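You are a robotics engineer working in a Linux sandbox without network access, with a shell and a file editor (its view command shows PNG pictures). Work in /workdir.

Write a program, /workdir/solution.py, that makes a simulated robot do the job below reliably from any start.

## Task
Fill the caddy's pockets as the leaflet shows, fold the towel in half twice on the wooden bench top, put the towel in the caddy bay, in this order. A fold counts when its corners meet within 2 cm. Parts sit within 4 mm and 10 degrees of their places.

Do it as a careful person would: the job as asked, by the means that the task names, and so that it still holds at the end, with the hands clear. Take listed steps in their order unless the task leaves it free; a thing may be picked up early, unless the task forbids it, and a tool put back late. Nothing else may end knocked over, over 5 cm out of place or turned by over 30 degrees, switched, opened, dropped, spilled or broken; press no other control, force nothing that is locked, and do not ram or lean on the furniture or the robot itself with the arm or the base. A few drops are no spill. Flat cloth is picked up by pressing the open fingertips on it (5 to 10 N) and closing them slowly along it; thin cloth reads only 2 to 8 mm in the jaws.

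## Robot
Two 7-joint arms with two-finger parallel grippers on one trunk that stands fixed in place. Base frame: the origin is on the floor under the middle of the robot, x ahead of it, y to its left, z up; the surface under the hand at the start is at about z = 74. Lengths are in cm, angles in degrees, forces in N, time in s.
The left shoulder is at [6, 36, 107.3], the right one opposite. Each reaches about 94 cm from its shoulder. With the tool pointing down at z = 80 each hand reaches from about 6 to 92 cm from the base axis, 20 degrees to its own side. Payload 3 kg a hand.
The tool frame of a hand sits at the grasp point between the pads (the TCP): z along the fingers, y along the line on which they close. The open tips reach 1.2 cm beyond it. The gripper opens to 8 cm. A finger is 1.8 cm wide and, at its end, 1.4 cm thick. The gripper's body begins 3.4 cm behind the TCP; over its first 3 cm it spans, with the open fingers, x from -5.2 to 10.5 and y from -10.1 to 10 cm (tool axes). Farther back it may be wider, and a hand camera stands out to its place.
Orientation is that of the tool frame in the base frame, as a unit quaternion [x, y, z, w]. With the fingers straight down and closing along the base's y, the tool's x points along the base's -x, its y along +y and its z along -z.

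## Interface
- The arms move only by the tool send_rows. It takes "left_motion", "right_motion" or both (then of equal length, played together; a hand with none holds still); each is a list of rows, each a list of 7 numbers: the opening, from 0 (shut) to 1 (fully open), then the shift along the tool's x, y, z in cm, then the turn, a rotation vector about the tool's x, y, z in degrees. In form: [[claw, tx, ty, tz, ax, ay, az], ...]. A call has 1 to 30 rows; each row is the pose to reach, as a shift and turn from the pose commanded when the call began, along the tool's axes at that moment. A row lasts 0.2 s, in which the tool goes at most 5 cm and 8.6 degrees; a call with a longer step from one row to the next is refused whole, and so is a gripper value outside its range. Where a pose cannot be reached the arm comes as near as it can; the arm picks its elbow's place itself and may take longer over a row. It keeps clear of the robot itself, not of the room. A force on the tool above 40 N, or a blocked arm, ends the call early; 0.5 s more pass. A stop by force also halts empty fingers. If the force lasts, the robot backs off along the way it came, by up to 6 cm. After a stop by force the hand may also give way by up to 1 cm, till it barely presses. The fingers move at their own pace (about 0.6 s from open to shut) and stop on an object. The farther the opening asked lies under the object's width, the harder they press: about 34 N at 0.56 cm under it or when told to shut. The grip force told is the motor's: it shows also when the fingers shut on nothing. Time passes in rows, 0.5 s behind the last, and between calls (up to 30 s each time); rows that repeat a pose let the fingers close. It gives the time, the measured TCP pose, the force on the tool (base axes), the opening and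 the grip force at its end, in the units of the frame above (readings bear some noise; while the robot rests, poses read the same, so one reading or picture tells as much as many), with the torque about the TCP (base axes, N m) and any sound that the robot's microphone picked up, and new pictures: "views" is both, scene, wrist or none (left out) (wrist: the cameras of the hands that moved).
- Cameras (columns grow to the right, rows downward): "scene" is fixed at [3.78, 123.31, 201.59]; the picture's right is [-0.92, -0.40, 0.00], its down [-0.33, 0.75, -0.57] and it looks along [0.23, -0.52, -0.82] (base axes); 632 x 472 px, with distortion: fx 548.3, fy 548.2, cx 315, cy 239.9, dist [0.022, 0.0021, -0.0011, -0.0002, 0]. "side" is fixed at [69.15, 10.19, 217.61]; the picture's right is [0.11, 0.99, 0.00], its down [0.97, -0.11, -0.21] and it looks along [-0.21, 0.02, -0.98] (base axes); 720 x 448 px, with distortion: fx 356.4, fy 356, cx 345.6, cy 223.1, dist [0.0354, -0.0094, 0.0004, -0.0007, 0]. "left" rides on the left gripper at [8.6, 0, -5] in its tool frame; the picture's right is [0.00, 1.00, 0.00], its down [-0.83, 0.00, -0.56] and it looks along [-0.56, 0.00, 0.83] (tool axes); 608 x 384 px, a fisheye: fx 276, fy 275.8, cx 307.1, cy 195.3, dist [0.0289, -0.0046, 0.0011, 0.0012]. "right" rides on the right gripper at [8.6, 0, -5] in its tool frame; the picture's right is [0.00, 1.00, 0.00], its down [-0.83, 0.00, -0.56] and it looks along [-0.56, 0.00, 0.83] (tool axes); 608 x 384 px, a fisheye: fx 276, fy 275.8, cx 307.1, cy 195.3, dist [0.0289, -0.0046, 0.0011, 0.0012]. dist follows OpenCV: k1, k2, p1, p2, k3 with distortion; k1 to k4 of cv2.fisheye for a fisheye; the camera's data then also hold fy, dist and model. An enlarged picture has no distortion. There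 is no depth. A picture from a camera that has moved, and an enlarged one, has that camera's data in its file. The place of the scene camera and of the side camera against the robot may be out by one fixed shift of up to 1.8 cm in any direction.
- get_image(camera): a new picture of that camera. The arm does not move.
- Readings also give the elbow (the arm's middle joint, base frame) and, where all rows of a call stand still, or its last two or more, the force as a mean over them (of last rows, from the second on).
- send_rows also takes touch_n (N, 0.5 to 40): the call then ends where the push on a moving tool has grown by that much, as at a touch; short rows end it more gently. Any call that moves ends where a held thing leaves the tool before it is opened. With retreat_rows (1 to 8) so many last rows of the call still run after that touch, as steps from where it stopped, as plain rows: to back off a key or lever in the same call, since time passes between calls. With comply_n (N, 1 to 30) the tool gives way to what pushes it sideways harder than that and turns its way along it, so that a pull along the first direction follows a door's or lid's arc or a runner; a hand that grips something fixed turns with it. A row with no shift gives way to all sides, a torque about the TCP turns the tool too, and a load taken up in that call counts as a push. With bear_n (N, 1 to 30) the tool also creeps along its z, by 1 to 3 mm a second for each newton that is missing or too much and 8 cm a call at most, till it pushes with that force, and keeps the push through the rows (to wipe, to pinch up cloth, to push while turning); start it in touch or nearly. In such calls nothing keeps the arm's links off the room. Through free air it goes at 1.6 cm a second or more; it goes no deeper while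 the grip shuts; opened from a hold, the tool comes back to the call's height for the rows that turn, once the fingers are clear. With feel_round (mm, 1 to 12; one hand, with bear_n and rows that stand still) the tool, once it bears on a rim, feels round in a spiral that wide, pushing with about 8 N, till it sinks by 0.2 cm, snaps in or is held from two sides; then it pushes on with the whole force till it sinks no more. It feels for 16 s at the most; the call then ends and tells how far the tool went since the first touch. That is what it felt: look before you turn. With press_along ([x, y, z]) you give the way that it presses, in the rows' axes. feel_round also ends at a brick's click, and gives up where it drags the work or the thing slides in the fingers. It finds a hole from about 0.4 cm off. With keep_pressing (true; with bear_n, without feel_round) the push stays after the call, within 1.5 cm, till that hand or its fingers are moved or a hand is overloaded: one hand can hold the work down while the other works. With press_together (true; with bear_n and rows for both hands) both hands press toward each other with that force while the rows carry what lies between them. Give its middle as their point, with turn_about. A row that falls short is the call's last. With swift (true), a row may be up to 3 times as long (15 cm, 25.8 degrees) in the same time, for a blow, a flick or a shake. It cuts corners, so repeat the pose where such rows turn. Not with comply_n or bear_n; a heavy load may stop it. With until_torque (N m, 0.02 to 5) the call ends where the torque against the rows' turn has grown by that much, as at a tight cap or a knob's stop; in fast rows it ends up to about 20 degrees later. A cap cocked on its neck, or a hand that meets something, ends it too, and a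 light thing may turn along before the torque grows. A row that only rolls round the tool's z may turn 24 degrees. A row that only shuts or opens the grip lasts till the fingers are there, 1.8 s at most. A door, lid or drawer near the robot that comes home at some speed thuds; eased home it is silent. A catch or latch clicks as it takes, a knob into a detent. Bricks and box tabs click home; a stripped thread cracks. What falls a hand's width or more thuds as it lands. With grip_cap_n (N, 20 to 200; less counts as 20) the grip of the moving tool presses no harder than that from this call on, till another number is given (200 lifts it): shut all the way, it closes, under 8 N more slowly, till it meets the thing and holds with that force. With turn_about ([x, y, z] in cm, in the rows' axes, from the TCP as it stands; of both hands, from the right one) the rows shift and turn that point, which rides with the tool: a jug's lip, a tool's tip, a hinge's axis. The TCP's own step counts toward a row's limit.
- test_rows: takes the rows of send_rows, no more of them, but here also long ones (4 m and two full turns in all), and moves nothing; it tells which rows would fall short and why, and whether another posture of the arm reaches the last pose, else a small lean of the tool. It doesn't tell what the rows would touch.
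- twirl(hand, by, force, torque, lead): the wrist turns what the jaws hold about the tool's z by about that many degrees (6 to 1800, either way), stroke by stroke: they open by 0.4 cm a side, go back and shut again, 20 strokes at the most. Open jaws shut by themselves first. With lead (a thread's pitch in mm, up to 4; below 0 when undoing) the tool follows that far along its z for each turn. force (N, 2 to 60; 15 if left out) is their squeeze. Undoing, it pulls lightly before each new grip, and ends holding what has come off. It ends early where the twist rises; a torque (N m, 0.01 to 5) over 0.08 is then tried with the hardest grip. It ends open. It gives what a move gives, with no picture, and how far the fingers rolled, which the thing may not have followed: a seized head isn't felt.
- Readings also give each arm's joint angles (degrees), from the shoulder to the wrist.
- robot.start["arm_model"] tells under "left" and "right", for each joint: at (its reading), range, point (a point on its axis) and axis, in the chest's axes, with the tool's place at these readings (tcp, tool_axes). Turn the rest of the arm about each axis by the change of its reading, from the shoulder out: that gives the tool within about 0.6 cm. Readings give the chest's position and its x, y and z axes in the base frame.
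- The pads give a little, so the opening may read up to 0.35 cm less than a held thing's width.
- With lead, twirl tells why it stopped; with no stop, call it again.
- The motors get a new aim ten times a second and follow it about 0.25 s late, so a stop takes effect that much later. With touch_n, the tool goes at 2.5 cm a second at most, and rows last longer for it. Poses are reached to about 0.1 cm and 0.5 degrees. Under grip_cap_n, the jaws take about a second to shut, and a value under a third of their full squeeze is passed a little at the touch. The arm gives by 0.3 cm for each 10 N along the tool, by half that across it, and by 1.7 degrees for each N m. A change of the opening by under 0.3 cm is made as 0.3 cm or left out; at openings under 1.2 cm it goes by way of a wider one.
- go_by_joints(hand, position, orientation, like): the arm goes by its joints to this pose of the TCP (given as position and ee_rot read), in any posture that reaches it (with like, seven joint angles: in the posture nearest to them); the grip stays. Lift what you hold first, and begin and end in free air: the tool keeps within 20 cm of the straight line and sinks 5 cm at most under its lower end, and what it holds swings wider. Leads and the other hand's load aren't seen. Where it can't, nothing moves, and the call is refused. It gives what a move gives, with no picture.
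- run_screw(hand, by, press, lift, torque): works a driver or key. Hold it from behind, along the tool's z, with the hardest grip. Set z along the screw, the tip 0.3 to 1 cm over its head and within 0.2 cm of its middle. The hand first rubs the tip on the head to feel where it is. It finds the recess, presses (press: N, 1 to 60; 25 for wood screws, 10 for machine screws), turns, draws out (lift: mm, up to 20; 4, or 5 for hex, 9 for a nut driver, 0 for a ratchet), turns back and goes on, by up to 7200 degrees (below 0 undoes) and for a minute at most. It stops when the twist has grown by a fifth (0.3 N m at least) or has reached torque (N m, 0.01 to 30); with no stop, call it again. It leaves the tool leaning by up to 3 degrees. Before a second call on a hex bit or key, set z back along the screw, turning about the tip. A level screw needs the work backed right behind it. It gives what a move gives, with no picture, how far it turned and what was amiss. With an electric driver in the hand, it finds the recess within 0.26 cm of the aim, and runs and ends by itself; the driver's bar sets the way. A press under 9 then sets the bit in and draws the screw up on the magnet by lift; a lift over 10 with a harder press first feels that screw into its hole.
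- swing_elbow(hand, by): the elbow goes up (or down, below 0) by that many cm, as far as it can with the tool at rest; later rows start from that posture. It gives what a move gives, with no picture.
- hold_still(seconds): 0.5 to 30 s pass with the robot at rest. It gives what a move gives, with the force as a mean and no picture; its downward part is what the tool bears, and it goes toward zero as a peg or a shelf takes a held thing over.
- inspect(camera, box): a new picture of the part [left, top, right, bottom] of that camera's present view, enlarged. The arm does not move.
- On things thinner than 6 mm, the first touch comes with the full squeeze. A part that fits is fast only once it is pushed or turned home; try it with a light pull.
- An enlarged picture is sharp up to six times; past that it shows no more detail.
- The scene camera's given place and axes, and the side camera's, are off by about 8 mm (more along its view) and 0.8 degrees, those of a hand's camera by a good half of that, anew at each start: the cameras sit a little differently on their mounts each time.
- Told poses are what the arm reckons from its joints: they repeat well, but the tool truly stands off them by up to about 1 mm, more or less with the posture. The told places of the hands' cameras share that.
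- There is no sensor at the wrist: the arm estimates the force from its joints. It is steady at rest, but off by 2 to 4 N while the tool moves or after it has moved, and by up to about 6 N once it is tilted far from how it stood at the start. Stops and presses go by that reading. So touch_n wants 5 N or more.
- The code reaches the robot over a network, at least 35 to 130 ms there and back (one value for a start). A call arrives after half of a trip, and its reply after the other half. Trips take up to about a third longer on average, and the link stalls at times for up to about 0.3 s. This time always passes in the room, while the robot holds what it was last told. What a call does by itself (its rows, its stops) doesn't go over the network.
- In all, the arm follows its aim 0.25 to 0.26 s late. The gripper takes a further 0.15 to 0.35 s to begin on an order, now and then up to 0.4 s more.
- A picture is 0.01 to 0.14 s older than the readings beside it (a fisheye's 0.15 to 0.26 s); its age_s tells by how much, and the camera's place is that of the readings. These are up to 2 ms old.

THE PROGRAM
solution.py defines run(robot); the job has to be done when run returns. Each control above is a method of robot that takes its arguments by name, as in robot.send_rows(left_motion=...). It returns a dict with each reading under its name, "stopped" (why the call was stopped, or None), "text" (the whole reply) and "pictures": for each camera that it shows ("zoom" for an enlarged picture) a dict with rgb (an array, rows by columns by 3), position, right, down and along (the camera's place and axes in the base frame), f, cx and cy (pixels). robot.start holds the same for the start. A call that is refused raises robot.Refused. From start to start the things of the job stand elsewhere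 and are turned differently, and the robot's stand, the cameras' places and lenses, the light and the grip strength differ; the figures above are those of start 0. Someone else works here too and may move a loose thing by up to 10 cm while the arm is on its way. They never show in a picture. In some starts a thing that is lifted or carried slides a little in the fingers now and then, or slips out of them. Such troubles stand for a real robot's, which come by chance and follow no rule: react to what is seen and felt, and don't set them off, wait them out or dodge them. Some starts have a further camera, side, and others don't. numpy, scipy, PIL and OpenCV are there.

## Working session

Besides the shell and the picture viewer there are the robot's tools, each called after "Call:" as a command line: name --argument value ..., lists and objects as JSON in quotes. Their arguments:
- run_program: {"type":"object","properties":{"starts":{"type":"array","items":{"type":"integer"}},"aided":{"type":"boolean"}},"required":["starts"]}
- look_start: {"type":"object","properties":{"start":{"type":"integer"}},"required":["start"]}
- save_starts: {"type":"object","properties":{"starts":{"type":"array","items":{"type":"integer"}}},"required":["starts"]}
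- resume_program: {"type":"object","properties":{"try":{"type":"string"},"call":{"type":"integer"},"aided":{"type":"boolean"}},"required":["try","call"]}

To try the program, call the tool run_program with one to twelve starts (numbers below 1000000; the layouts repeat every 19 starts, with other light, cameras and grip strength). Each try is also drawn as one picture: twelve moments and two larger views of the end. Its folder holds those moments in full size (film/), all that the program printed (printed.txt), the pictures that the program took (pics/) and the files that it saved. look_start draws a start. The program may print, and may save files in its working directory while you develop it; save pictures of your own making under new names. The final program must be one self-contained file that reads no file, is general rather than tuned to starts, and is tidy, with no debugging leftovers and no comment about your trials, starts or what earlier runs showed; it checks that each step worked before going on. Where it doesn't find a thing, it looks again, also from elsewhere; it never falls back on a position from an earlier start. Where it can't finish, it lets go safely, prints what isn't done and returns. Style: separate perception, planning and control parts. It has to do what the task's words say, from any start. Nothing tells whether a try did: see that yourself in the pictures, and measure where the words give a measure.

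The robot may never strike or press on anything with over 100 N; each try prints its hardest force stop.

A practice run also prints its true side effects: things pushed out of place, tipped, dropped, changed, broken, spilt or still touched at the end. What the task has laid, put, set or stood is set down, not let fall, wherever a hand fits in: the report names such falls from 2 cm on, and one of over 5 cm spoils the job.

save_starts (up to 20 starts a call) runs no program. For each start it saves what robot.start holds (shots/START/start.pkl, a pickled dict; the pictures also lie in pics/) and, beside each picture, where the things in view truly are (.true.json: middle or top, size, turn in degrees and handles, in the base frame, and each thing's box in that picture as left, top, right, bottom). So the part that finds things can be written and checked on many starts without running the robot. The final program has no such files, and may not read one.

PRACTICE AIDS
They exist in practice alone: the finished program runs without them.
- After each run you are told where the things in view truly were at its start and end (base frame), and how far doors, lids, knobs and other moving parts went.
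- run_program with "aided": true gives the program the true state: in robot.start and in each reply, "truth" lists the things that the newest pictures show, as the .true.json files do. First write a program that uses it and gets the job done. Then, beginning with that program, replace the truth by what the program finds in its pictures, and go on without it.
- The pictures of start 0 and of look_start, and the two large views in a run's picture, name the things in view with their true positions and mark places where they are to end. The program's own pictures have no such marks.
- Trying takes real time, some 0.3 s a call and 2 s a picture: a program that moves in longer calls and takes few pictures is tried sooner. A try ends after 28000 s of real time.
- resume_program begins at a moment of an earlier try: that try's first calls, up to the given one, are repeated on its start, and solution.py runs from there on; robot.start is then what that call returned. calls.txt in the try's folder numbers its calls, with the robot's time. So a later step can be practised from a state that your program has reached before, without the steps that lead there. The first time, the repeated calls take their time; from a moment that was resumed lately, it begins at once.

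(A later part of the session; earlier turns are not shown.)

```bash
cd /workdir && ls && wc -l src/*.py && python lh.py 102 1016 1035 1054 2>&1 | head -150
```

```text
__pycache__
build.py
cam.py
crop.py
dev.py
e1.py
e2.py
e3.py
e4.py
e5.py
e6.py
ed.py
ex.py
kin.py
lf.py
lg.py
lh.py
mk.sh
mkfull.sh
mont.py
old
pics
queue.txt
r_d1.py
r_d2.py
r_run.py
r_t1.py
r_t2.py
r_t3.py
r_x.py
r_x101.py
runs
shots
solution.py
src
start0
t1.py
t10.py
t11.py
t12.py
t13.py
t14.py
t15.py
t16.py
t17.py
t18.py
t19.py
t2.py
t20.py
t21.py
t22.py
t23.py
t24.py
t25.py
t26.py
t27.py
t28.py
t29.py
t3.py
t30.py
t31.py
t32.py
t33.py
t34.py
t35.py
t36.py
t37.py
t38.py
t39.py
t4.py
t40.py
t41.py
t42.py
t43.py
t44.py
t5.py
t6.py
t7.py
t8.py
t9.py
tab.py
tw.py
v
variant.txt
   133 src/a_head.py
   155 src/b_models.py
   287 src/c_view.py
   389 src/d_find.py
   235 src/d_towel.py
   316 src/e_plan.py
   178 src/e_towel.py
   130 src/f_control.py
   256 src/g_parts.py
   581 src/h_towel.py
    36 src/z_run.py
  2696 total

== 1016 prep 
  #0 round 45.4  L(56,40)w0.24 #5T0.08 Rair0.19 len31.3 [2.6,0.0,-0.8] #10T0.15 Lair0.19 len39.8 [1.5,0.1,-0.5] SPAN 45.4 1.7 #12 choice 0 
  #13 round 155.0 E R(40,39)w0.24 L(61,69)w0.51 SPAN 33.9 7.9 
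  SPREAD 205.2 #16 REDO 
  #18 round 254.8 E L(43,43)w0.22 #22T0.03 Rair0.19 len35.3 [1.9,0.1,0.8] #27T0.48 Lair0.19 len42.7 [0.7,-0.0,-1.8] SPAN 45.3 0.6 #29 choice 1 L(39,58)w0.19 SPAN 37.1 4.4 
  #31 round 382.4  L(58,75)w0.24 #36T0.14 Rair0.19 len40.7 [1.2,-0.1,-2.3] SPAN 45.1 1.7 ! STUCK time cap 
== 1035 prep 
  #0 round 44.1  L(54,39)w0.46 #5T1.21 #9T0.4 Rair0.21 len33.9 [1.6,0.0,-0.8] #14T0.32 Lair0.19 len39.1 [1.2,-0.0,-0.7] SPAN 46.0 -0.3 #16 choice 0 
  #17 round 165.9 E R(40,39)w0.25 L(60,71)w0.21 SPAN 34.4 3.1 
  #20 round 215.1  L(54,36)w0.44 #25T0.28 Rair0.21 len42.3 [1.3,-0.0,-0.8] SPAN 43.8 3.4 #27 choice 0 
  #28 round 291.8  L(48,59)w0.32 #33T0.12 Rair0.21 len41.4 [1.2,0.1,-0.6] SPAN 45.4 1.7 #35 choice 1 L(40,57)w0.21 SPAN 36.6 3.8 
  #37 round 392.5 E R(33,38)w1.04 L(32,76)w0.25 SPAN 39.2 5.4 ! by joints left [58.7,-36.8,-102.6,109.1,-39.3,67.0,-119.4] ! STUCK time cap 
== 1054 prep 
  #0 round 43.9  L(54,39)w0.46 #5T0.26 Rair0.2 len34.3 [2.1,0.1,-0.2] #10T0.74 Lair0.2 len39.3 [2.4,-0.1,-1.1] SPAN 46.2 2.1 #12 choice 1 L(43,54)w0.2 SPAN 35.6 4.3 
  #14 round 174.9  L(57,38)w0.2 #19T0.48 Rair0.2 len42.3 [2.1,-0.0,-0.2] SPAN 43.8 2.8 #21 choice 0 
  #22 round 246.9  L(49,59)w0.22 #27T0.24 Rair0.2 len42.8 [1.4,-0.1,-1.2] SPAN 45.4 -0.5 #29 choice 1 L(41,58)w0.24 SPAN 35.4 2.9 
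  #31 round 346.4 E R(34,38)w0.33 L(32,75)w1.01 SPAN 38.9 9.4 
  #34 round 401.2 E R(37,35)w0.31 L(32,70)w0.24 SPAN 31.5 3.1 ! STUCK time cap 
```

```bash
cd /workdir && cat src/h_towel.py
```

```text
# ======================================================================================
# Control: looking at the towel and handling it
# ======================================================================================

class Cloth:
    """The hands' ways with the towel. Places are told from the bench's near edge and the caddy's left wall."""

    def __init__(self, arms, scene):
        self.arms, self.scene, self.sweeper = arms, scene, {}
        self.relief = self.wall = None
        self.edges = []         # the bench's edge, as each view showed it

    # ---- looking

    @property
    def edge(self):
        return np.median(self.edges)

    def view_from(self, target, yaw, slant, distance):
        self.arms.go('left', self.raised('left', 18), viewpoint('left', target, yaw, slant, distance), opening=OPEN)
        return self.arms.look('left')

    def prepare(self):
        """Calibrate the left camera on the caddy, and map what stands around the towel."""
        arms, scene, views = self.arms, self.scene, []
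        arms.go('right', self.raised('right', 22), PARKING['right'])
        for spot, *angles in (((0, 38, 0), 0, 20, 42), ((0, 6, 0), 20, 20, 38), ((0, 2, 2), -70, 35, 32),
                              ((2, 2, 2), -170, 12, 32), ((0, 45, 0), -110, 20, 40)):
            views.append(self.view_from(scene.caddy(spot), *angles))
            if len(views) == 1:
                balance_colours(views[0])
        scene.move_caddy(calibrate(views[:4], scene.caddy, scene.parts, inertia=60))
        scene.leaflet = find_leaflet(views, scene.caddy) or scene.leaflet
        map_benches(views, scene)
        towel = ndimage.binary_dilation(sum(find_towel([view], scene.caddy).mask for view in views[::4]), iterations=12)
        scene.clutter &= sample(np.float32(towel), cells_at(GROUND)) < 0.5
        self.note_caddy(scene.caddy)
        self.edges = find_bench_edge(views, self.wall + 5, self.wall + 45)
        if not self.edges:
            raise Stuck("the bench's edge was not found")
        LOG('prepared', np.round(self.edges, 1), scene.caddy, arms.mounts['left'].error, 'leaflet', scene.leaflet, 'wall', self.wall)  # DEV

    def note_caddy(self, pose):
        self.scene.move_caddy(pose)
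        self.relief = Relief(self.scene, clutter_height=4.2)
        self.wall = pose(np.array([(-15.3, 14.2, 0), (15.3, 14.2, 0)]))[:, 1].max()

    def check_caddy(self):
        """Look whether the caddy is still where it was."""
        view = self.view_from(self.scene.caddy((0, 2, 0)), 0, 20, 38)
        caddy, share = refit_caddy([view], self.scene.caddy, self.scene.parts)
        if share < 0.3:
            caddy, share = refit_caddy([view], spot_caddy(view) or caddy, self.scene.parts, WIDE_SEARCH)
        LOG('caddy', caddy.p - self.scene.caddy.p, round(share, 2))  # DEV
        if share >= 0.3:
            self.note_caddy(caddy)

    def see(self, hand, height=0.0):
        view = self.arms.look(hand)
        outline = find_towel([view], self.scene.caddy, height)
        SHOW(self.arms, view, outline)  # DEV
        return outline

    def survey(self, y=22, yaws=(0, -90), height=0.0):
        """The towel's outline as the left camera shows it from some sides."""
        if self.arms.reply['time_s'] > getattr(self, 'cap', 1e9): raise Stuck('time cap')  # DEV
        views = [self.view_from(self.spot(16.5, y, 0), yaw, 18, 42) for yaw in yaws]
        self.edges += find_bench_edge(views, self.wall + 5, self.wall + 45)
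        outline = find_towel(views, self.scene.caddy, height)
        SHOW(self.arms, views[0], outline)  # DEV
        return outline

    def find(self):
        """The towel's outline, wherever it lies on the bench or in the bay."""
        for y in (22, -10, 50, -35):
            outline = self.survey(y)
            if outline.area > 60:
                return outline
        raise Stuck('the towel was not found')

    # ---- handling

    def spot(self, x, y, height):
        return vec(self.edge + x, self.wall + y, TABLE + height)

    def holds(self, *hands):
        return all(self.arms.openings[hand] == 0 and 0.06 < self.arms.width(hand) < 2.0 for hand in hands)

    def moved(self, hand, shift):
        """A hand's pose after a shift, as upright as may be."""
        pose = self.arms.pose(hand)
        return cloth_pose(hand, pose.p + shift, yaw_and_lean(hand, pose)[0])

    def raised(self, hand, height):
        pose = self.arms.pose(hand)
        return self.moved(hand, Z * (TABLE + height - pose.p[2])) if pose.p[2] < TABLE + height else pose

    def lead(self, *stations, **options):
        """Lead the hands through stations, each a pose per hand. Tells whether they got there and still hold the cloth."""
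        hands = stations[0]
        return (self.arms.follow({hand: [Step(station[hand]) for station in stations] for hand in hands}, **options)
                and self.holds(*hands))

    def carry(self, hand, *poses, **options):
        return self.lead(*[{hand: pose} for pose in poses], **options)

    def stretch(self, point, span, step, most):
        """Move the left hand away from the right one, at a point, till the cloth pulls. Returns their distance, or 0."""
        slack = self.arms.force('right')
        tr = []  # DEV
        while span < most and (self.arms.force('right') - slack)[1] < 2.5:
            span += step
            if not (self.carry('left', abreast(point, span)['left']) and self.holds('right')):
                return 0.0
            tr.append((round(float(span), 1), round(float((self.arms.force('right') - slack)[1]), 1)))  # DEV
        LOG('stretched', tr[-3:], len(tr), self.arms.width('left'), self.arms.width('right'))  # DEV
        return span - 0.8 * step

    def hover(self, pinch):
        """Bring open jaws over their place, by way of a safe height."""
        above = cloth_pose(pinch.hand, pinch.point(lift=14), pinch.yaw)
        return self.arms.follow({pinch.hand: [Step(self.raised(pinch.hand, 14)), Step(above, pinch.opening)]})

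    def sweep(self, *pinches, press=7):
        """Press the finger tips down and close them along the cloth. Tells whether each hand has got it."""
        arms = self.arms
        self.sweeper.update({p.hand: np.sign(p.turn[:, 1] @ p.way) for p in pinches})
        if not (arms.follow({p.hand: [Step(p.pose(lift=5), p.opening), Step(p.pose(lift=1.4))] for p in pinches}, speed=3)
                and arms.follow({p.hand: [Step(p.pose())] for p in pinches}, speed=0.6)):
            return False
        if not arms.follow({p.hand: [Step(rows=3), Step(p.pose(closed=1), 0.0, rows=10), Step()] for p in pinches}, bear_n=press):
            arms.follow({p.hand: [Step(opening=0.0), Step(rows=2)] for p in pinches})
        LOG('sweep', *[f'{p.hand} {p.edge[:2]} yaw {p.yaw:.0f} lean {angle_between(p.turn[:, 2], -Z):.0f} w{arms.width(p.hand)}' for p in pinches])  # DEV
        return self.holds(*[p.hand for p in pinches])

    def release(self, *hands, toward=None):
        """Open the jaws with one finger standing still, and lift the hands off.

        The cloth falls flat toward the other finger: the one that swept it in, or that on a given side.
        """
        paths = {}
        for hand in hands:
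            way = unit(self.arms.pose(hand).R[:, 1] * (1, 1, 0))
            way = way * (self.sweeper.get(hand, 1) if toward is None else np.sign(way @ toward))
            way = way * (self.arms.openings[hand] == 0)
            paths[hand] = [Step(self.moved(hand, 2.5 * way), 5.0, rows=4), Step(rows=2), Step(self.moved(hand, 3 * way + 9 * Z))]
        if not self.arms.follow(paths, speed=2.2):
            self.arms.follow({hand: [Step(opening=5.0), Step(self.raised(hand, 10))] for hand in hands}, speed=2.2)

    def withdraw(self, hand):
        """Take an empty hand out of the way; where it is hemmed in, by its joints."""
        aside = cloth_pose(hand, self.spot(10, 52 if hand == 'left' else -46, 28))
        if self.arms.go(hand, self.raised(hand, 16), aside) and not self.arms.is_wound_up(hand):
            return
        LOG('by joints', hand, self.arms.reply[f'{hand}_joint angles'])  # DEV
        inward = unit((SHOULDERS[hand] - self.arms.pose(hand).p) * (1, 1, 0))
        self.arms.go(hand, self.arms.pose(hand).shifted(4 * inward + 6 * Z), self.moved(hand, 4 * inward + 16 * Z))
        if not (self.arms.go_by_joints(hand, aside) or self.arms.go(hand, aside)):
            raise Stuck(f'the {hand} arm is blocked')

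    def put_down(self):
        """End with empty hands, the right one out of the way. What they still hold is trailed onto the bench."""
        arms = self.arms
        holder = next((hand for hand in HANDS if self.holds(hand)), None)
        if holder and arms.pose(holder).p[0] < self.edge + 8:
            arms.follow({hand: [Step(self.moved(hand, 8 * X + 6 * Z))] for hand in HANDS if self.holds(hand)}, speed=3)
        other = 'left' if holder == 'right' else 'right'
        for hand in HANDS:
            if hand != holder and arms.openings[hand] == 0:
                self.release(hand)
        self.withdraw(other)
        if holder:
            LOG('put down', holder)  # DEV
            path = ((15, 10, 44), (20, 35, 4)) if holder == 'left' else ((14, 8, 40), (10, 8, 5))
            arms.go(holder, self.raised(holder, 14), *[cloth_pose(holder, self.spot(*point)) for point in path], speed=3)
            self.release(holder)
        if holder == 'right':
            self.withdraw('right')
        LOG('joints', *[arms.reply[f'{hand}_joint angles'][:4] for hand in HANDS])  # DEV
        if arms.is_wound_up('left'):
            self.withdraw('left')


# ======================================================================================
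# The job, second step: the towel is spread out
# ======================================================================================

# The path of the hands that lay the towel down: distance from the bench's near edge, height and roll.
LAYING_PATH = ((7.5, 30, 0), (-1.5, 27, 12), (-1.5, 15, 12), (11.5, 7, 0), (27.5, 2, 0))


class Spreading:
    """Hangs the towel from two corners and draws it onto the bench, until these share a long edge."""

    def __init__(self, cloth):
        self.cloth, self.arms, self.missed = cloth, cloth.arms, []

    def misses(self, corner):
        return sum(np.linalg.norm(corner.tip - spot) < 3 for spot in self.missed)

    def doubt(self, corner):
        """How unpromising a corner is to pinch, with the misses so far."""
        return corner.doubt + 0.8 * self.misses(corner)

    def take(self, hand, corners):
        """Pinch and lift the first of some corners that the hand can get at. Tells whether it holds."""
        cloth = self.cloth
        for corner in corners:
            step = 0.6 if self.misses(corner) % 2 else 0.2
            pinch = corner_pinch(hand, corner, cloth.relief, step)
            if pinch and cloth.hover(pinch):
                closer = cloth.see(hand).nearest(corner.tip, 2.5)
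                pinch = closer and corner_pinch(hand, closer, cloth.relief, step) or pinch
                if cloth.sweep(pinch) and cloth.carry(hand, cloth.raised(hand, 7), speed=2):
                    return True
                self.missed.append(corner.tip)
                cloth.release(hand)
                return False
        return False

    def take_top_layer(self, outline):
        """Gather a ridge inside the outline with the left hand, and lift it. Tells whether it holds."""
        cloth = self.cloth
        points = (at_height(point, cloth.scene.height_under([point]) - TABLE + 0.4) for point in outline.inner_points())
        pinches = (ridge_pinch('left', point, way, -45) for point in points for way in (X, Y))
        pinch = next((pinch for pinch in pinches if pinch.fits(cloth.relief)), None)
        if pinch and cloth.hover(pinch):
            if cloth.sweep(pinch, press=5) and cloth.carry('left', cloth.raised('left', 7), speed=2):
                return True
            cloth.release('left')
        return False

    def locate_tip(self, hand, holder, swing):
        """Let the towel hang from one hand before the other one's camera. Returns where its lowest tip is, or None."""
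        arms, cloth = self.arms, self.cloth
        top = cloth.spot(14, min(-4, 20 - cloth.wall), TIP_HEIGHT + 42)
        lookout = sideways(hand, at_height(top, TIP_HEIGHT + 5), -62, 20)
        lookout = lookout.shifted(-20 * unit(lookout.R[:, 2] * (1, 1, 0)))

        def look(aside):
            arms.follow({hand: [Step(lookout @ Pose(aside * Y), OPEN), Step(rows=2)]})
            view = arms.look(hand)
            TIPSHOW(arms, view, spot_tips(view, top))  # DEV
            return view

        if not cloth.carry(holder, cloth.raised(holder, 54), sideways(holder, top, -55, swing), speed=3.5):
            return None
        arms.go(hand, cloth_pose(hand, lookout.p + 8 * X), opening=OPEN)     # from a stretched arm, the shoulder doesn't wind up
        lowest = min([spot[2] for spot in spot_tips(look(0), top)], default=0)
        top = top - Z * max(lowest - TABLE - TIP_HEIGHT, 0)
        if not cloth.carry(holder, sideways(holder, top, -55, swing), speed=2):
            return None
        return find_tip([look(aside) for aside in (0, 9, -9)], top)

    def take_tip(self, hand, tip):
        """Clamp a hanging tip from below. Tells whether the hand holds it."""
        arms, pose = self.arms, sideways(hand, tip, -100, 20)
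        if arms.go(hand, pose @ Pose((4, 0, -10))) and arms.go(hand, pose @ Pose((4, 0, 0)), pose, speed=2):
            arms.follow({hand: [Step(opening=0.0, rows=5), Step(rows=2)]})
        TIPSHOW(arms, arms.look(hand), [tip])  # DEV
        LOG('took', hand, arms.width(hand), 'length %.1f' % max(np.linalg.norm(tip - arms.pose(h).p) for h in HANDS), min((np.round(pose.inv()(c), 1).tolist() for c in TOWEL(arms)), key=np.linalg.norm) if TOWEL(arms) is not None else '')  # DEV
        if self.cloth.holds(hand):
            return True
        arms.follow({hand: [Step(opening=OPEN, rows=2), Step(pose @ Pose((4, 0, 0))), Step(pose @ Pose((4, 0, -12)))]}, speed=3)
        return False

    def hang_by_diagonal(self):
        """Pass the towel from hand to hand by its lowest tip, until they hold opposite corners. Tells whether they do."""
        arms, cloth = self.arms, self.cloth
        holder, hand = HANDS
        for attempt in range(5):
            tip = self.locate_tip(hand, holder, -30 * (attempt % 2))
            if not cloth.holds(holder):
                return False
            if tip is None or not self.take_tip(hand, tip):
                continue
            length = np.linalg.norm(tip - arms.pose(holder).p)
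            point = at_height(tip, 54)
            if not cloth.lead({'right': sideways('right', point, -45), 'left': sideways('left', point + 0.8 * length * Y, -45)}, speed=3):
                return False
            if length > 38 or hand == 'left' or attempt > 2:
                return True
            arms.follow({holder: [Step(opening=OPEN, rows=3), Step(rows=2), Step(arms.pose(holder) @ Pose(-12 * Z))]})
< truncated lines 286-292 >
...with its right tip over the bay.
        """
        arms, cloth, start = self.arms, self.cloth, self.cloth.spot(8.5, 0, 34)
        span = np.clip(np.linalg.norm(arms.pose('left').p - arms.pose('right').p) - 2, 23, 42)
        if not cloth.lead({hand: cloth.raised(hand, 12) for hand in HANDS}, abreast(start, span), speed=4):
            return 0.0
        span = cloth.stretch(start, span, 1.2, 45)
        if span < 28:
            return 0.0
        y = 38 - span if span > DIAGONAL else 22 - span / 2
        *in_the_air, touching, end = (abreast(cloth.spot(x, y, height), span, roll) for x, height, roll in LAYING_PATH)
        end = {hand: pose.shifted(Z * max(cloth.relief.lift_needed(pose(hand_points(0))) - 0.4, 3 * (pose.p[1] < cloth.wall)))
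               for hand, pose in end.items()}
        cloth.lead(*in_the_air, speed=3.5)
        return span * (cloth.holds(*HANDS) and cloth.lead(touching, end, speed=2.5))

    def change_to_long_edge(self):
        """From the laid diagonal, move the left hand to the corner that shares a long edge with the right hand's.

        Tells whether it holds that corner; it doesn't try while that half of the towel lies underneath.
        """
        cloth = self.cloth
        cloth.release('left', toward=X)
        outline = cloth.survey(22, yaws=(-90,))
        partners = sorted((corner for corner in outline.corners if leads_to(outline, corner, self.arms.pose('right').p)), key=self.doubt)
        LOG('choice', partners)  # DEV
        return any(self.take('left', partners) for _ in range(2))

    def lay_out(self):
        """Lay the towel out from both hands. If they hold its diagonal, go on with a long edge."""
        span = self.lay()
        if span > DIAGONAL:
            span = self.change_to_long_edge() and self.lay()
        if span:
            self.cloth.release(*HANDS, toward=X)
        elif not self.cloth.holds('left'):
            self.cloth.release('right', toward=X)

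    def takeable(self, edge):
        return all(self.misses(corner) < 2 and corner_pinch(hand, corner, self.cloth.relief)
                   for hand, corner in zip(HANDS, (edge.left, edge.right)))

    def run(self, lay_again=False):
        """Spread the towel out and return the pinches for its first fold."""
        cloth, lays = self.cloth, 0
        for count in range(1, 21):
            outline = cloth.find()
            edge = flat_edge(outline)
            pinches = edge and not lay_again and edge.midline_pinches(cloth.relief)
            if pinches:
                return pinches
            edge = next(filter(self.takeable, long_edges(outline)), None)
            LOG('round', self.arms.reply['time_s'], edge and (edge.left, edge.right), len(long_edges(outline)))  # DEV
            lays = lays + 1 if edge and lays < 3 and not is_folded(outline) else 0
            if lays:
                if self.take('right', [edge.right]) and self.take('left', [edge.left]):
                    self.lay_out()
                elif cloth.holds('right'):
                    cloth.release('right')
            else:
                corners = [] if is_folded(outline) or count % 5 == 0 else sorted(outline.corners, key=self.doubt)
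                if (self.take('left', corners) or self.take_top_layer(outline)) and self.hang_by_diagonal():
                    self.missed = []
                    self.lay_out()
            cloth.put_down()
            lay_again = False
        raise Stuck('the towel could not be spread out')


# ======================================================================================
# The job, last steps: the towel is folded twice and laid in the bay
# ======================================================================================

PRESS_FROM = -9


class Folding:
    """Each fold is made by lifting the towel along the fold's line and drawing it over the bench's near edge."""

    def __init__(self, cloth):
        self.cloth, self.arms = cloth, cloth.arms

    def measure(self, y, near, height):
        outline = self.cloth.survey(y, height=height)
        sheet = Sheet(outline, near) if outline.area > 100 else None
        REL(self.arms, f'{sheet} area {outline.area:.0f}')  # DEV
        return sheet

    def fold_lengthwise(self, pinches):
        """Make the first fold with both hands. Tells whether the towel was laid down."""
        arms, cloth = self.arms, self.cloth
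        if not (all(cloth.hover(pinch) for pinch in pinches) and cloth.sweep(*pinches)):
            cloth.release(*HANDS)
            return False
        span = np.linalg.norm(arms.pose('left').p - arms.pose('right').p)
        y = 21.5 - span / 2

        def at(x, height):
            return abreast(cloth.spot(x, y, height), span)

        if not cloth.lead({hand: cloth.raised(hand, 8) for hand in HANDS}, at(10, 18), speed=3):
            return False
        cloth.lead(at(-2.5, 18), at(-3, 7), speed=2.5)
        if not (cloth.holds(*HANDS) and cloth.lead(at(1.5, 3.5), at(13.5, 3.2), at(17.5, 2.2), speed=2)):
            return False
        cloth.release(*HANDS, toward=X)
        return True

    def fold_across(self, strip):
        """Make the second fold with the left hand. Tells whether the towel was laid down.

        A first pinch on the crease raises both layers into a tent, whose faces the jaws then clamp nearer the middle.
        """
        arms, cloth = self.arms, self.cloth
        crease = strip.middle + strip.across * ((strip.rim(0, 1) - strip.middle) @ strip.across)
        pinch = ridge_pinch('left', crease - 0.1 * strip.across, -strip.along, 0)
        if not (pinch.fits(cloth.relief) and cloth.hover(pinch) and cloth.sweep(pinch)
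                and cloth.carry('left', cloth.raised('left', 5.5), speed=1.0)):
            cloth.release('left')
            return False

        def astride(height):
            return cloth_pose('left', at_height(crease - 4.4 * strip.across, height), pinch.yaw)

        arms.follow({'left': [Step(opening=OPEN, rows=5), Step()]})
        arms.go('left', cloth.raised('left', 7), astride(7), astride(TIP + 0.4), speed=1.2)
        arms.follow({'left': [Step(opening=0.0, rows=8), Step()]})
        LOG('clamped', arms.width('left'))  # DEV

        def over(x, height, yaw=-90, roll=0):
            return cloth_pose('left', cloth.spot(x, 31, height), yaw, roll=roll)

        if not (cloth.holds('left')
                and cloth.carry('left', cloth.raised('left', 21), over(6.5, 21, -45), over(-2.5, 21), speed=2, spin=5)
                and cloth.carry('left', over(-2.5, 13), over(7.5, 5), over(16.5, 3.3, roll=22), over(21.5, 2.4, roll=22), speed=2)):
            return False
        cloth.release('left', toward=X)
        return True

    def curl(self, packet, side):
        """How far the packet's corners stand up; if they do, they are first pressed down. They lie at its spot(side, side)."""
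        cloth, corner, outward = self.cloth, packet.spot(side, side), side * unit(packet.along + packet.across)
        top = cloth.scene.height_under([corner]) - TABLE + 0.5

        def rise():
            return rise_at(corner, cloth.view_from(corner, heading(outward), 56, 27), cloth.scene.caddy, top)

        def at(inside, height):
            return cloth_pose('left', at_height(corner - inside * outward, TIP + top + height), -45)

        before = rise()
        REL(self.arms, f'rise {before:.2f} top {top:.1f}')  # DEV
        if before < PRESS_FROM or cloth.relief.clearance(at(0.7, 0)(hand_points(0))) < 0.2:
            return before
        if self.arms.go('left', cloth.raised('left', 14), at(4, 10), at(4, 2.5), opening=0.0) and self.arms.go('left', at(3.5, 1.1), at(0.7, 0.6), speed=0.8):
            self.arms.follow({'left': [Step(rows=16)]}, bear_n=7)
        self.arms.follow({'left': [Step(cloth.raised('left', 6)), Step(cloth.raised('left', 14), OPEN)]}, speed=2)
        after = rise(); REL(self.arms, f'pressed {after:.2f}'); return after  # DEV
        return rise()

    def slide(self, packet, spine):
        """Press the open finger tips on the packet and slide it till it lies along x with its spine's middle at a point."""
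        arms = self.arms

        def on(spine, along, height):
            return cloth_pose('left', at_height(spine - 7.5 * along, TIP + height), heading(along) + 90)

        start = packet.spot(1, 0), packet.along
        if (arms.follow({'left': [Step(self.cloth.raised('left', 14)), Step(on(*start, 10), 7.0), Step(on(*start, 2))]})
                and arms.go('left', on(*start, 0.5), speed=0.6) and arms.follow({'left': [Step(rows=4)]}, bear_n=6)):
            goal = on(spine + 0.4 * unit(spine - start[0]), X, arms.pose('left').p[2] - TABLE - TIP)
            arms.follow({'left': [Step(goal), Step()]}, speed=1.0, spin=4, bear_n=6)
        arms.go('left', self.cloth.raised('left', 10), speed=2)

    def jut_out(self, packet):
        """Slide the packet till its open end juts out over the bench's near edge. Returns it as it then lies, or None."""
        cloth, length = self.cloth, packet.size[0]
        for _ in range(3):
            self.slide(packet, cloth.spot(length - OVERHANG, 34.5, 0))
            packet = self.measure(30, X, 0.5)
            LOG('jut', packet and round(cloth.edge + length - packet.spot(1, 0)[0], 2), round(cloth.edge, 2))  # DEV
            if not packet or (abs(cloth.edge + length - OVERHANG - packet.spot(1, 0)[0]) < 0.5 and abs(heading(packet.along)) < 5):
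                return packet
        return None

    def scoop(self, y):
        """Pass one finger under what juts out from the bench at y, and clamp it by its faces. Tells whether the hand holds it."""
        arms, cloth = self.arms, self.cloth

        def at(x, height, opening=OPEN, **lean):
            return scoop_pose(vec(cloth.edge + x, y, TABLE + height), opening, **lean)

        way_in = [cloth_pose('left', vec(cloth.edge + 14, y, TABLE + 18), 90), at(9.5, 14, tilt=0, pitch=25), at(1.5, 8, pitch=25), at(-3.7, 2)]
        under = arms.go('left', cloth.raised('left', 18), *way_in, opening=OPEN, speed=3, spin=6)
        under = under and arms.go('left', at(-3.7, -1.3), at(-0.6, -3.6), speed=1.2)
        if under and arms.follow({'left': [Step(at(-0.6, -2.4, 7.0), 7.0, rows=3), Step(at(-0.9, -0.5, 4.0), 4.0, rows=5), Step(),
                                           Step(at(-0.4, 0.5, 0.4), 0.0, rows=7), Step(rows=2)]}) and cloth.holds('left'):
            LOG('scooped', arms.width('left'), arms.reply['left_joint angles'])  # DEV
            hang = cloth_pose('left', vec(cloth.edge + 12, y, TABLE + 24), 90, SCOOP_PITCH)
            arms.look('left'); REL(arms, 'clamp')  # DEV
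            return cloth.carry('left', at(-0.2, 4, 0.4, pitch=20), at(4, 10, 0.4, pitch=25), at(12, 22, 0.4, tilt=0, pitch=25), hang, speed=2, spin=5)
        arms.set_jaws('left', OPEN)
        arms.go('left', *[pose for pose in way_in[::-1] if pose.p[2] > arms.pose('left').p[2]], speed=2, spin=6)
        return False

    def stow(self, packet):
        """Lift the packet by its open end and draw it over the caddy's near wall into the bay. Tells whether it was laid there."""
        cloth, caddy = self.cloth, self.cloth.scene.caddy
        packet = self.jut_out(packet)
        if not (packet and self.scoop(packet.spot(-0.8, -SCOOP_ASIDE)[1])):
            return False
        cloth.arms.look('left'); REL(cloth.arms, 'hang')  # DEV

        def over(x, height, roll=0):
            return cloth_pose('left', caddy((x, 4.5 - SCOOP_ASIDE * PACKET[1] / 2, height)), heading(caddy.R[:, 0]) - 90, SCOOP_PITCH, roll)

        if not (cloth.carry('left', over(-12, 24), over(-19, 24), speed=2.5, spin=6)
                and not (cloth.arms.look('left') and REL(cloth.arms, 'turned'))  # DEV
                and cloth.carry('left', over(-19, 16), over(-9, 9.5), over(3, 6.5, 12), over(5.5, 3.2, 12), speed=2)):
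            return False
        cloth.arms.look('left'); REL(cloth.arms, 'down')  # DEV
        cloth.release('left', toward=X)
        return True


class TowelWork:
    """Folds the towel and lays it in the bay. What turns out untidy is spread out and done again, with less strictness."""

    def __init__(self, cloth):
        self.cloth, self.spreading, self.folding = cloth, Spreading(cloth), Folding(cloth)
        self.leniency = 1.0

    def is_neat(self, sheet, size, notch):
        return sheet is not None and sheet.is_like(size, 0.7 * self.leniency, notch * self.leniency)

    def lies_low(self, packet, side):
        return self.folding.curl(packet, side) < 0.85 * self.leniency ** 2

    def fold_once(self):
        """Returns the strip that the first fold makes of the towel, or None."""
        for misses in range(3):
            pinches = self.spreading.run(lay_again=misses == 2)
            LOG('SPREAD', self.cloth.arms.reply['time_s']); NAME(self.cloth.arms); pinches = HOOK('flat', self, pinches) or pinches  # DEV
            laid = self.folding.fold_lengthwise(pinches)
            self.cloth.put_down()
            if laid:
                strip = self.folding.measure(22, Y, 0.15)
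                return strip if self.is_neat(strip, STRIP, 1.6) else None
        return None

    def fold_again(self, strip):
        """Returns the packet that the second fold makes of a strip, or None."""
        for _ in range(3):
            laid = self.folding.fold_across(strip)
            self.cloth.put_down()
            if laid:
                packet = self.folding.measure(30, X, 0.5)
                HOOK('bench', self, packet)  # DEV
                return packet if self.is_neat(packet, PACKET, 1.3) and self.lies_low(packet, -1) else None
            strip = self.folding.measure(22, Y, 0.15)
            if not self.is_neat(strip, STRIP, 1.6):
                break
        return None

    def stow(self, packet):
        """Tells whether a packet was laid in the bay and is still neat."""
        for _ in range(3):
            self.cloth.check_caddy()
            laid = self.folding.stow(packet)
            self.cloth.put_down()
            if laid:
                self.cloth.check_caddy()
                packet = self.folding.measure(-10, X, 1.1)
                HOOK('bay', self, packet)  # DEV
                return self.is_neat(packet, PACKET, 1.4) and lies_in_bay(packet, self.cloth.scene.caddy) and self.lies_low(packet, 1)
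            packet = self.folding.measure(30, X, 0.5)
            if not self.is_neat(packet, PACKET, 1.4):
                break
        return False

    def run(self):
        """Tells whether the towel lies folded in the bay in the end."""
        for self.leniency in (1.0, 1.0, 1.1, 1.2, 1.4, 1.7):
            strip = self.fold_once()
            packet = strip and self.fold_again(strip)
            if packet and self.stow(packet):
                return True
            LOG('REDO')  # DEV
            self.cloth.check_caddy()
        return False
```

```bash
cd /workdir && cat src/e_towel.py; sed -n 283,296p src/h_towel.py
```

```text
# ======================================================================================
# Planning: poses and pinches for the towel
# ======================================================================================

TOWEL_LONG, TOWEL_SHORT = 39.2, 27.3
STRIP, PACKET = (39.3, 13.7), (19.8, 13.7)      # the towel's size when folded once and twice
BAY_MIDDLE, BAY_SIZE = (0.0, 4.0), (29.8, 19.6)     # in the caddy's frame
HOLD_YAW = {'left': -90.0, 'right': 90.0}       # jaws closing along x, cameras on the outer sides
WRIST_BACK, WRIST_ASIDE = 20.7, 8.8             # the wrist's middle, from the TCP
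DIAGONAL = 40.5                                 # hands farther apart than this hold opposite corners
TIP_HEIGHT = 30.0                               # where the hanging towel's lowest tip is taken
RIDGE = 4.8                                     # the opening from which a ridge is gathered
SCOOP_TILT, SCOOP_PITCH = 45.0, 16.0            # how the tool leans to take the towel from the bench's edge
OVERHANG = 2.4                                  # how far the towel juts out for that
SCOOP_ASIDE = 0.33                              # it is taken this share of the way from its middle to its corners


def at_height(point, height):
    return vec(*point[:2], TABLE + height)


def in_reach(hand, pose):
    x, y, z = pose.inv()(SHOULDERS[hand]) + WRIST_BACK * Z
    return 21.0 < np.hypot(np.hypot(x, y) - WRIST_ASIDE, z) < 71.0


def least_lean(hand, R, points, axis, most):
    """A tool's orientation, leaned about an axis by as little as brings some points within reach; or None."""
    turns = (turn(axis, angle) @ R for angle in sorted(range(-most, most + 1), key=abs))
    return next((R for R in turns if all(in_reach(hand, Pose(point, R)) for point in points)), None)


def cloth_pose(hand, point, yaw=None, pitch=0.0, roll=0.0):
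    """A downward tool at a point. It leans, and then stays back, as far as the arm's reach demands."""
    upright = turn(Y, roll) @ tool_turn(HOLD_YAW[hand] if yaw is None else yaw, pitch)
    for near in point - np.arange(0, 20, 0.5)[:, None] * X:
        R = least_lean(hand, upright, [near], np.cross(Z, near - SHOULDERS[hand]), 38)
        if R is not None:
            return Pose(near, R)
    return Pose(point, upright)


def abreast(point, span, roll=0.0):
    """Poses of the hands side by side, the right one at a point. Close together, they lean away from each other."""
    pitch = -np.clip(2 * (34 - span), 0, 25)
    right = cloth_pose('right', point, pitch=pitch, roll=roll)
    return {'left': cloth_pose('left', right.p + span * Y, pitch=pitch, roll=roll), 'right': right}


def sideways(hand, point, pitch, swing=0.0):
    """A tool that points toward the other arm's side, swung so far toward the robot. At a pitch of -90 it is level."""
    return Pose(point, tool_turn(HOLD_YAW[hand] * (1 + swing / 90), pitch))


def scoop_pose(lower_tip, opening, tilt=SCOOP_TILT, pitch=SCOOP_PITCH):
    """The left tool tilted toward the robot, by its lower finger's tip. The arm needs the pitch to tilt it there."""
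    R = turn(Y, -tilt) @ tool_turn(90, pitch)
    return Pose(lower_tip + opening / 2 * turn(Y, -tilt) @ X - (TIP + 0.2) * R[:, 2], R)


def yaw_along(way, near):
    """The yaw, nearest to a given one, at which the jaws close along a direction."""
    return near + wrap(heading(way) - 90 - near, 180)


@dataclass(eq=False)
class Pinch:
    """One finger pins the cloth, the other sweeps its edge in from outside and presses it against the first."""
    hand: str
    edge: np.ndarray        # where the sweep meets the edge, at the height of what the cloth lies on
    way: np.ndarray         # from the pinning finger toward the sweeping one
    yaw: float
    depth: float = 4.8
    margin: float = 1.0
    step: float = 0.2       # the pinning finger stands this much higher than the other
    travel: float = 1.0     # the sweeping finger's share of the closing

    @property
    def opening(self):
        return self.depth + self.margin

    def point(self, closed=0.0, lift=0.0):
        """Where the TCP is when the jaws have closed by this share."""
        return self.edge + self.way * ((0.5 + closed * (0.5 - self.travel)) * self.opening - self.depth) + (TIP + 0.1 + lift) * Z

    def turn(self):
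        """The tool's orientation, or None where the arm doesn't get there with both fingers down."""
        R = tool_turn(self.yaw)
        R = least_lean(self.hand, R, [self.point(0), self.point(1), self.point(0, 5)], R[:, 1], 22)
        return None if R is None else turn(np.cross(Z, self.way), np.degrees(self.step / (self.opening + 1))) @ R

    def pose(self, closed=0.0, lift=0.0):
        return Pose(self.point(closed, lift), self.turn)

    def fits(self, relief):
        return (self.turn is not None and self.edge[0] > BENCH_EDGE + 1.5
                and relief.clearance(self.pose(lift=0.3)(hand_points(self.opening))) > 0.2)


def ridge_pinch(hand, point, way, yaw):
    """Both fingers stand on the cloth and close evenly, raising a ridge through a point."""
    return Pinch(hand, point, way, yaw_along(way, yaw), depth=RIDGE / 2, margin=RIDGE / 2, step=0.0, travel=0.5)


def corner_pinch(hand, corner, relief, step=0.2):
    """The best pinch of a corner that keeps clear of all else, or None."""
    inside, pinches = corner.tip - 1.7 * corner.outward, []
    for yaw in middle_yaw(hand, corner.tip) + np.arange(-135, 136, 10):
        way = turn(Z, yaw) @ Y
        way = way * np.sign(way @ corner.outward)
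        pinch = Pinch(hand, inside + way * (way @ (corner.tip - inside)), way, yaw, step=step)
        askew = angle_between(way, corner.outward)
        if askew < 50 and pinch.fits(relief):
            pinches.append((askew / 45 + angle_between(pinch.turn[:, 2], -Z) / 10 + abs(yaw - HOLD_YAW[hand]) / 120, pinch))
    return min(pinches, key=lambda rated: rated[0])[1] if pinches else None


@dataclass(eq=False)
class Edge:
    """A long edge of the towel, by its two corners."""
    outline: Outline
    left: Corner
    right: Corner

    @property
    def along(self):
        return unit(self.left.tip - self.right.tip)

    @property
    def is_flat(self):
        """Does the towel lie flat from this edge to beyond its midline, as its corners and sides tell?"""
        left, right = self.left, self.right
        return (abs(TOWEL_LONG - 0.1 - np.linalg.norm(left.tip - right.tip)) < 1.3 and max(left.doubt, right.doubt) < 0.8
                and min(left.straight[0], right.straight[1]) > 17 and angle_between(self.along, Y) < 30
                and angle_between(left.sides[1], -self.along) < 30 and self.outline.bulge(left, right) < 2.8)

    def midline_pinches(self, relief):
        """Pinches of both ends of the towel's long midline, or None."""
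        inward, pinches = np.cross(self.along, Z), []
        for hand, corner, way in (('left', self.left, -self.along), ('right', self.right, self.along)):
            droop = 0.3 * max(BENCH_EDGE - corner.tip[0], 0)
            end = self.outline.closest_point(corner.tip + (TOWEL_SHORT / 2 - 0.05 - droop) * inward)
            choice = (ridge_pinch(hand, end + inset * way, -inward, HOLD_YAW[hand]) for inset in (1.6, 1.1, 2.4, 3.2))
            pinches.append(next((pinch for pinch in choice if pinch.fits(relief)), None))
        return pinches if all(pinches) else None


def flat_edge(outline):
    """The near edge of the towel, if it lies flat; else None."""
    edges = (Edge(outline, *pair) for pair in itertools.permutations(outline.all_corners, 2))
    return next((edge for edge in edges if edge.is_flat and outline.area > 0.55 * TOWEL_LONG * TOWEL_SHORT), None)


def leads_to(outline, corner, point):
    """Does a long edge, with nothing lying on it, lead from a corner to a point?"""
    span = (point - corner.tip) * (1, 1, 0)
    way = outline.long_side(corner) if corner.doubt < 2.3 and 32 < np.linalg.norm(span) < 41.5 else None
    return way is not None and angle_between(way, span) < 17


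def long_edges(outline):
    """The long edges by whose corners the towel would hang open, the most promising first."""
    edges = [Edge(outline, left, right) for left, right in itertools.permutations(outline.all_corners, 2)
             if left.tip[1] > right.tip[1] + 24 and (leads_to(outline, left, right.tip) or leads_to(outline, right, left.tip))]
    return sorted(edges, key=lambda edge: edge.left.doubt + edge.right.doubt + (edge.left.tip[0] + edge.right.tip[0]) / 50)


def is_folded(outline):
    """Does the towel lie in a neat rectangle, half its size or less?"""
    return outline.area < 0.55 * TOWEL_LONG * TOWEL_SHORT and Sheet(outline, X).notches.max() < 2.6


def lies_in_bay(sheet, caddy):
    corners = caddy.inv()(np.array([sheet.spot(*signs) for signs in itertools.product((-1, 1), repeat=2)]))
    return bool((abs(corners[:, :2] - BAY_MIDDLE) < np.add(BAY_SIZE, 0.6) / 2).all())
            if length > 38 or hand == 'left' or attempt > 2:
                return True
            arms.follow({holder: [Step(opening=OPEN, rows=3), Step(rows=2), Step(arms.pose(holder) @ Pose(-12 * Z))]})
            holder, hand = hand, holder
        return False

    def lay(self):
        """Stretch the towel and draw it over the near edge onto the bench. Returns how far the hands are apart, or 0.

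        By its diagonal, the towel is laid with its right tip over the bay.
        """
        arms, cloth, start = self.arms, self.cloth, self.cloth.spot(8.5, 0, 34)
        span = np.clip(np.linalg.norm(arms.pose('left').p - arms.pose('right').p) - 2, 23, 42)
        if not cloth.lead({hand: cloth.raised(hand, 12) for hand in HANDS}, abreast(start, span), speed=4):
```

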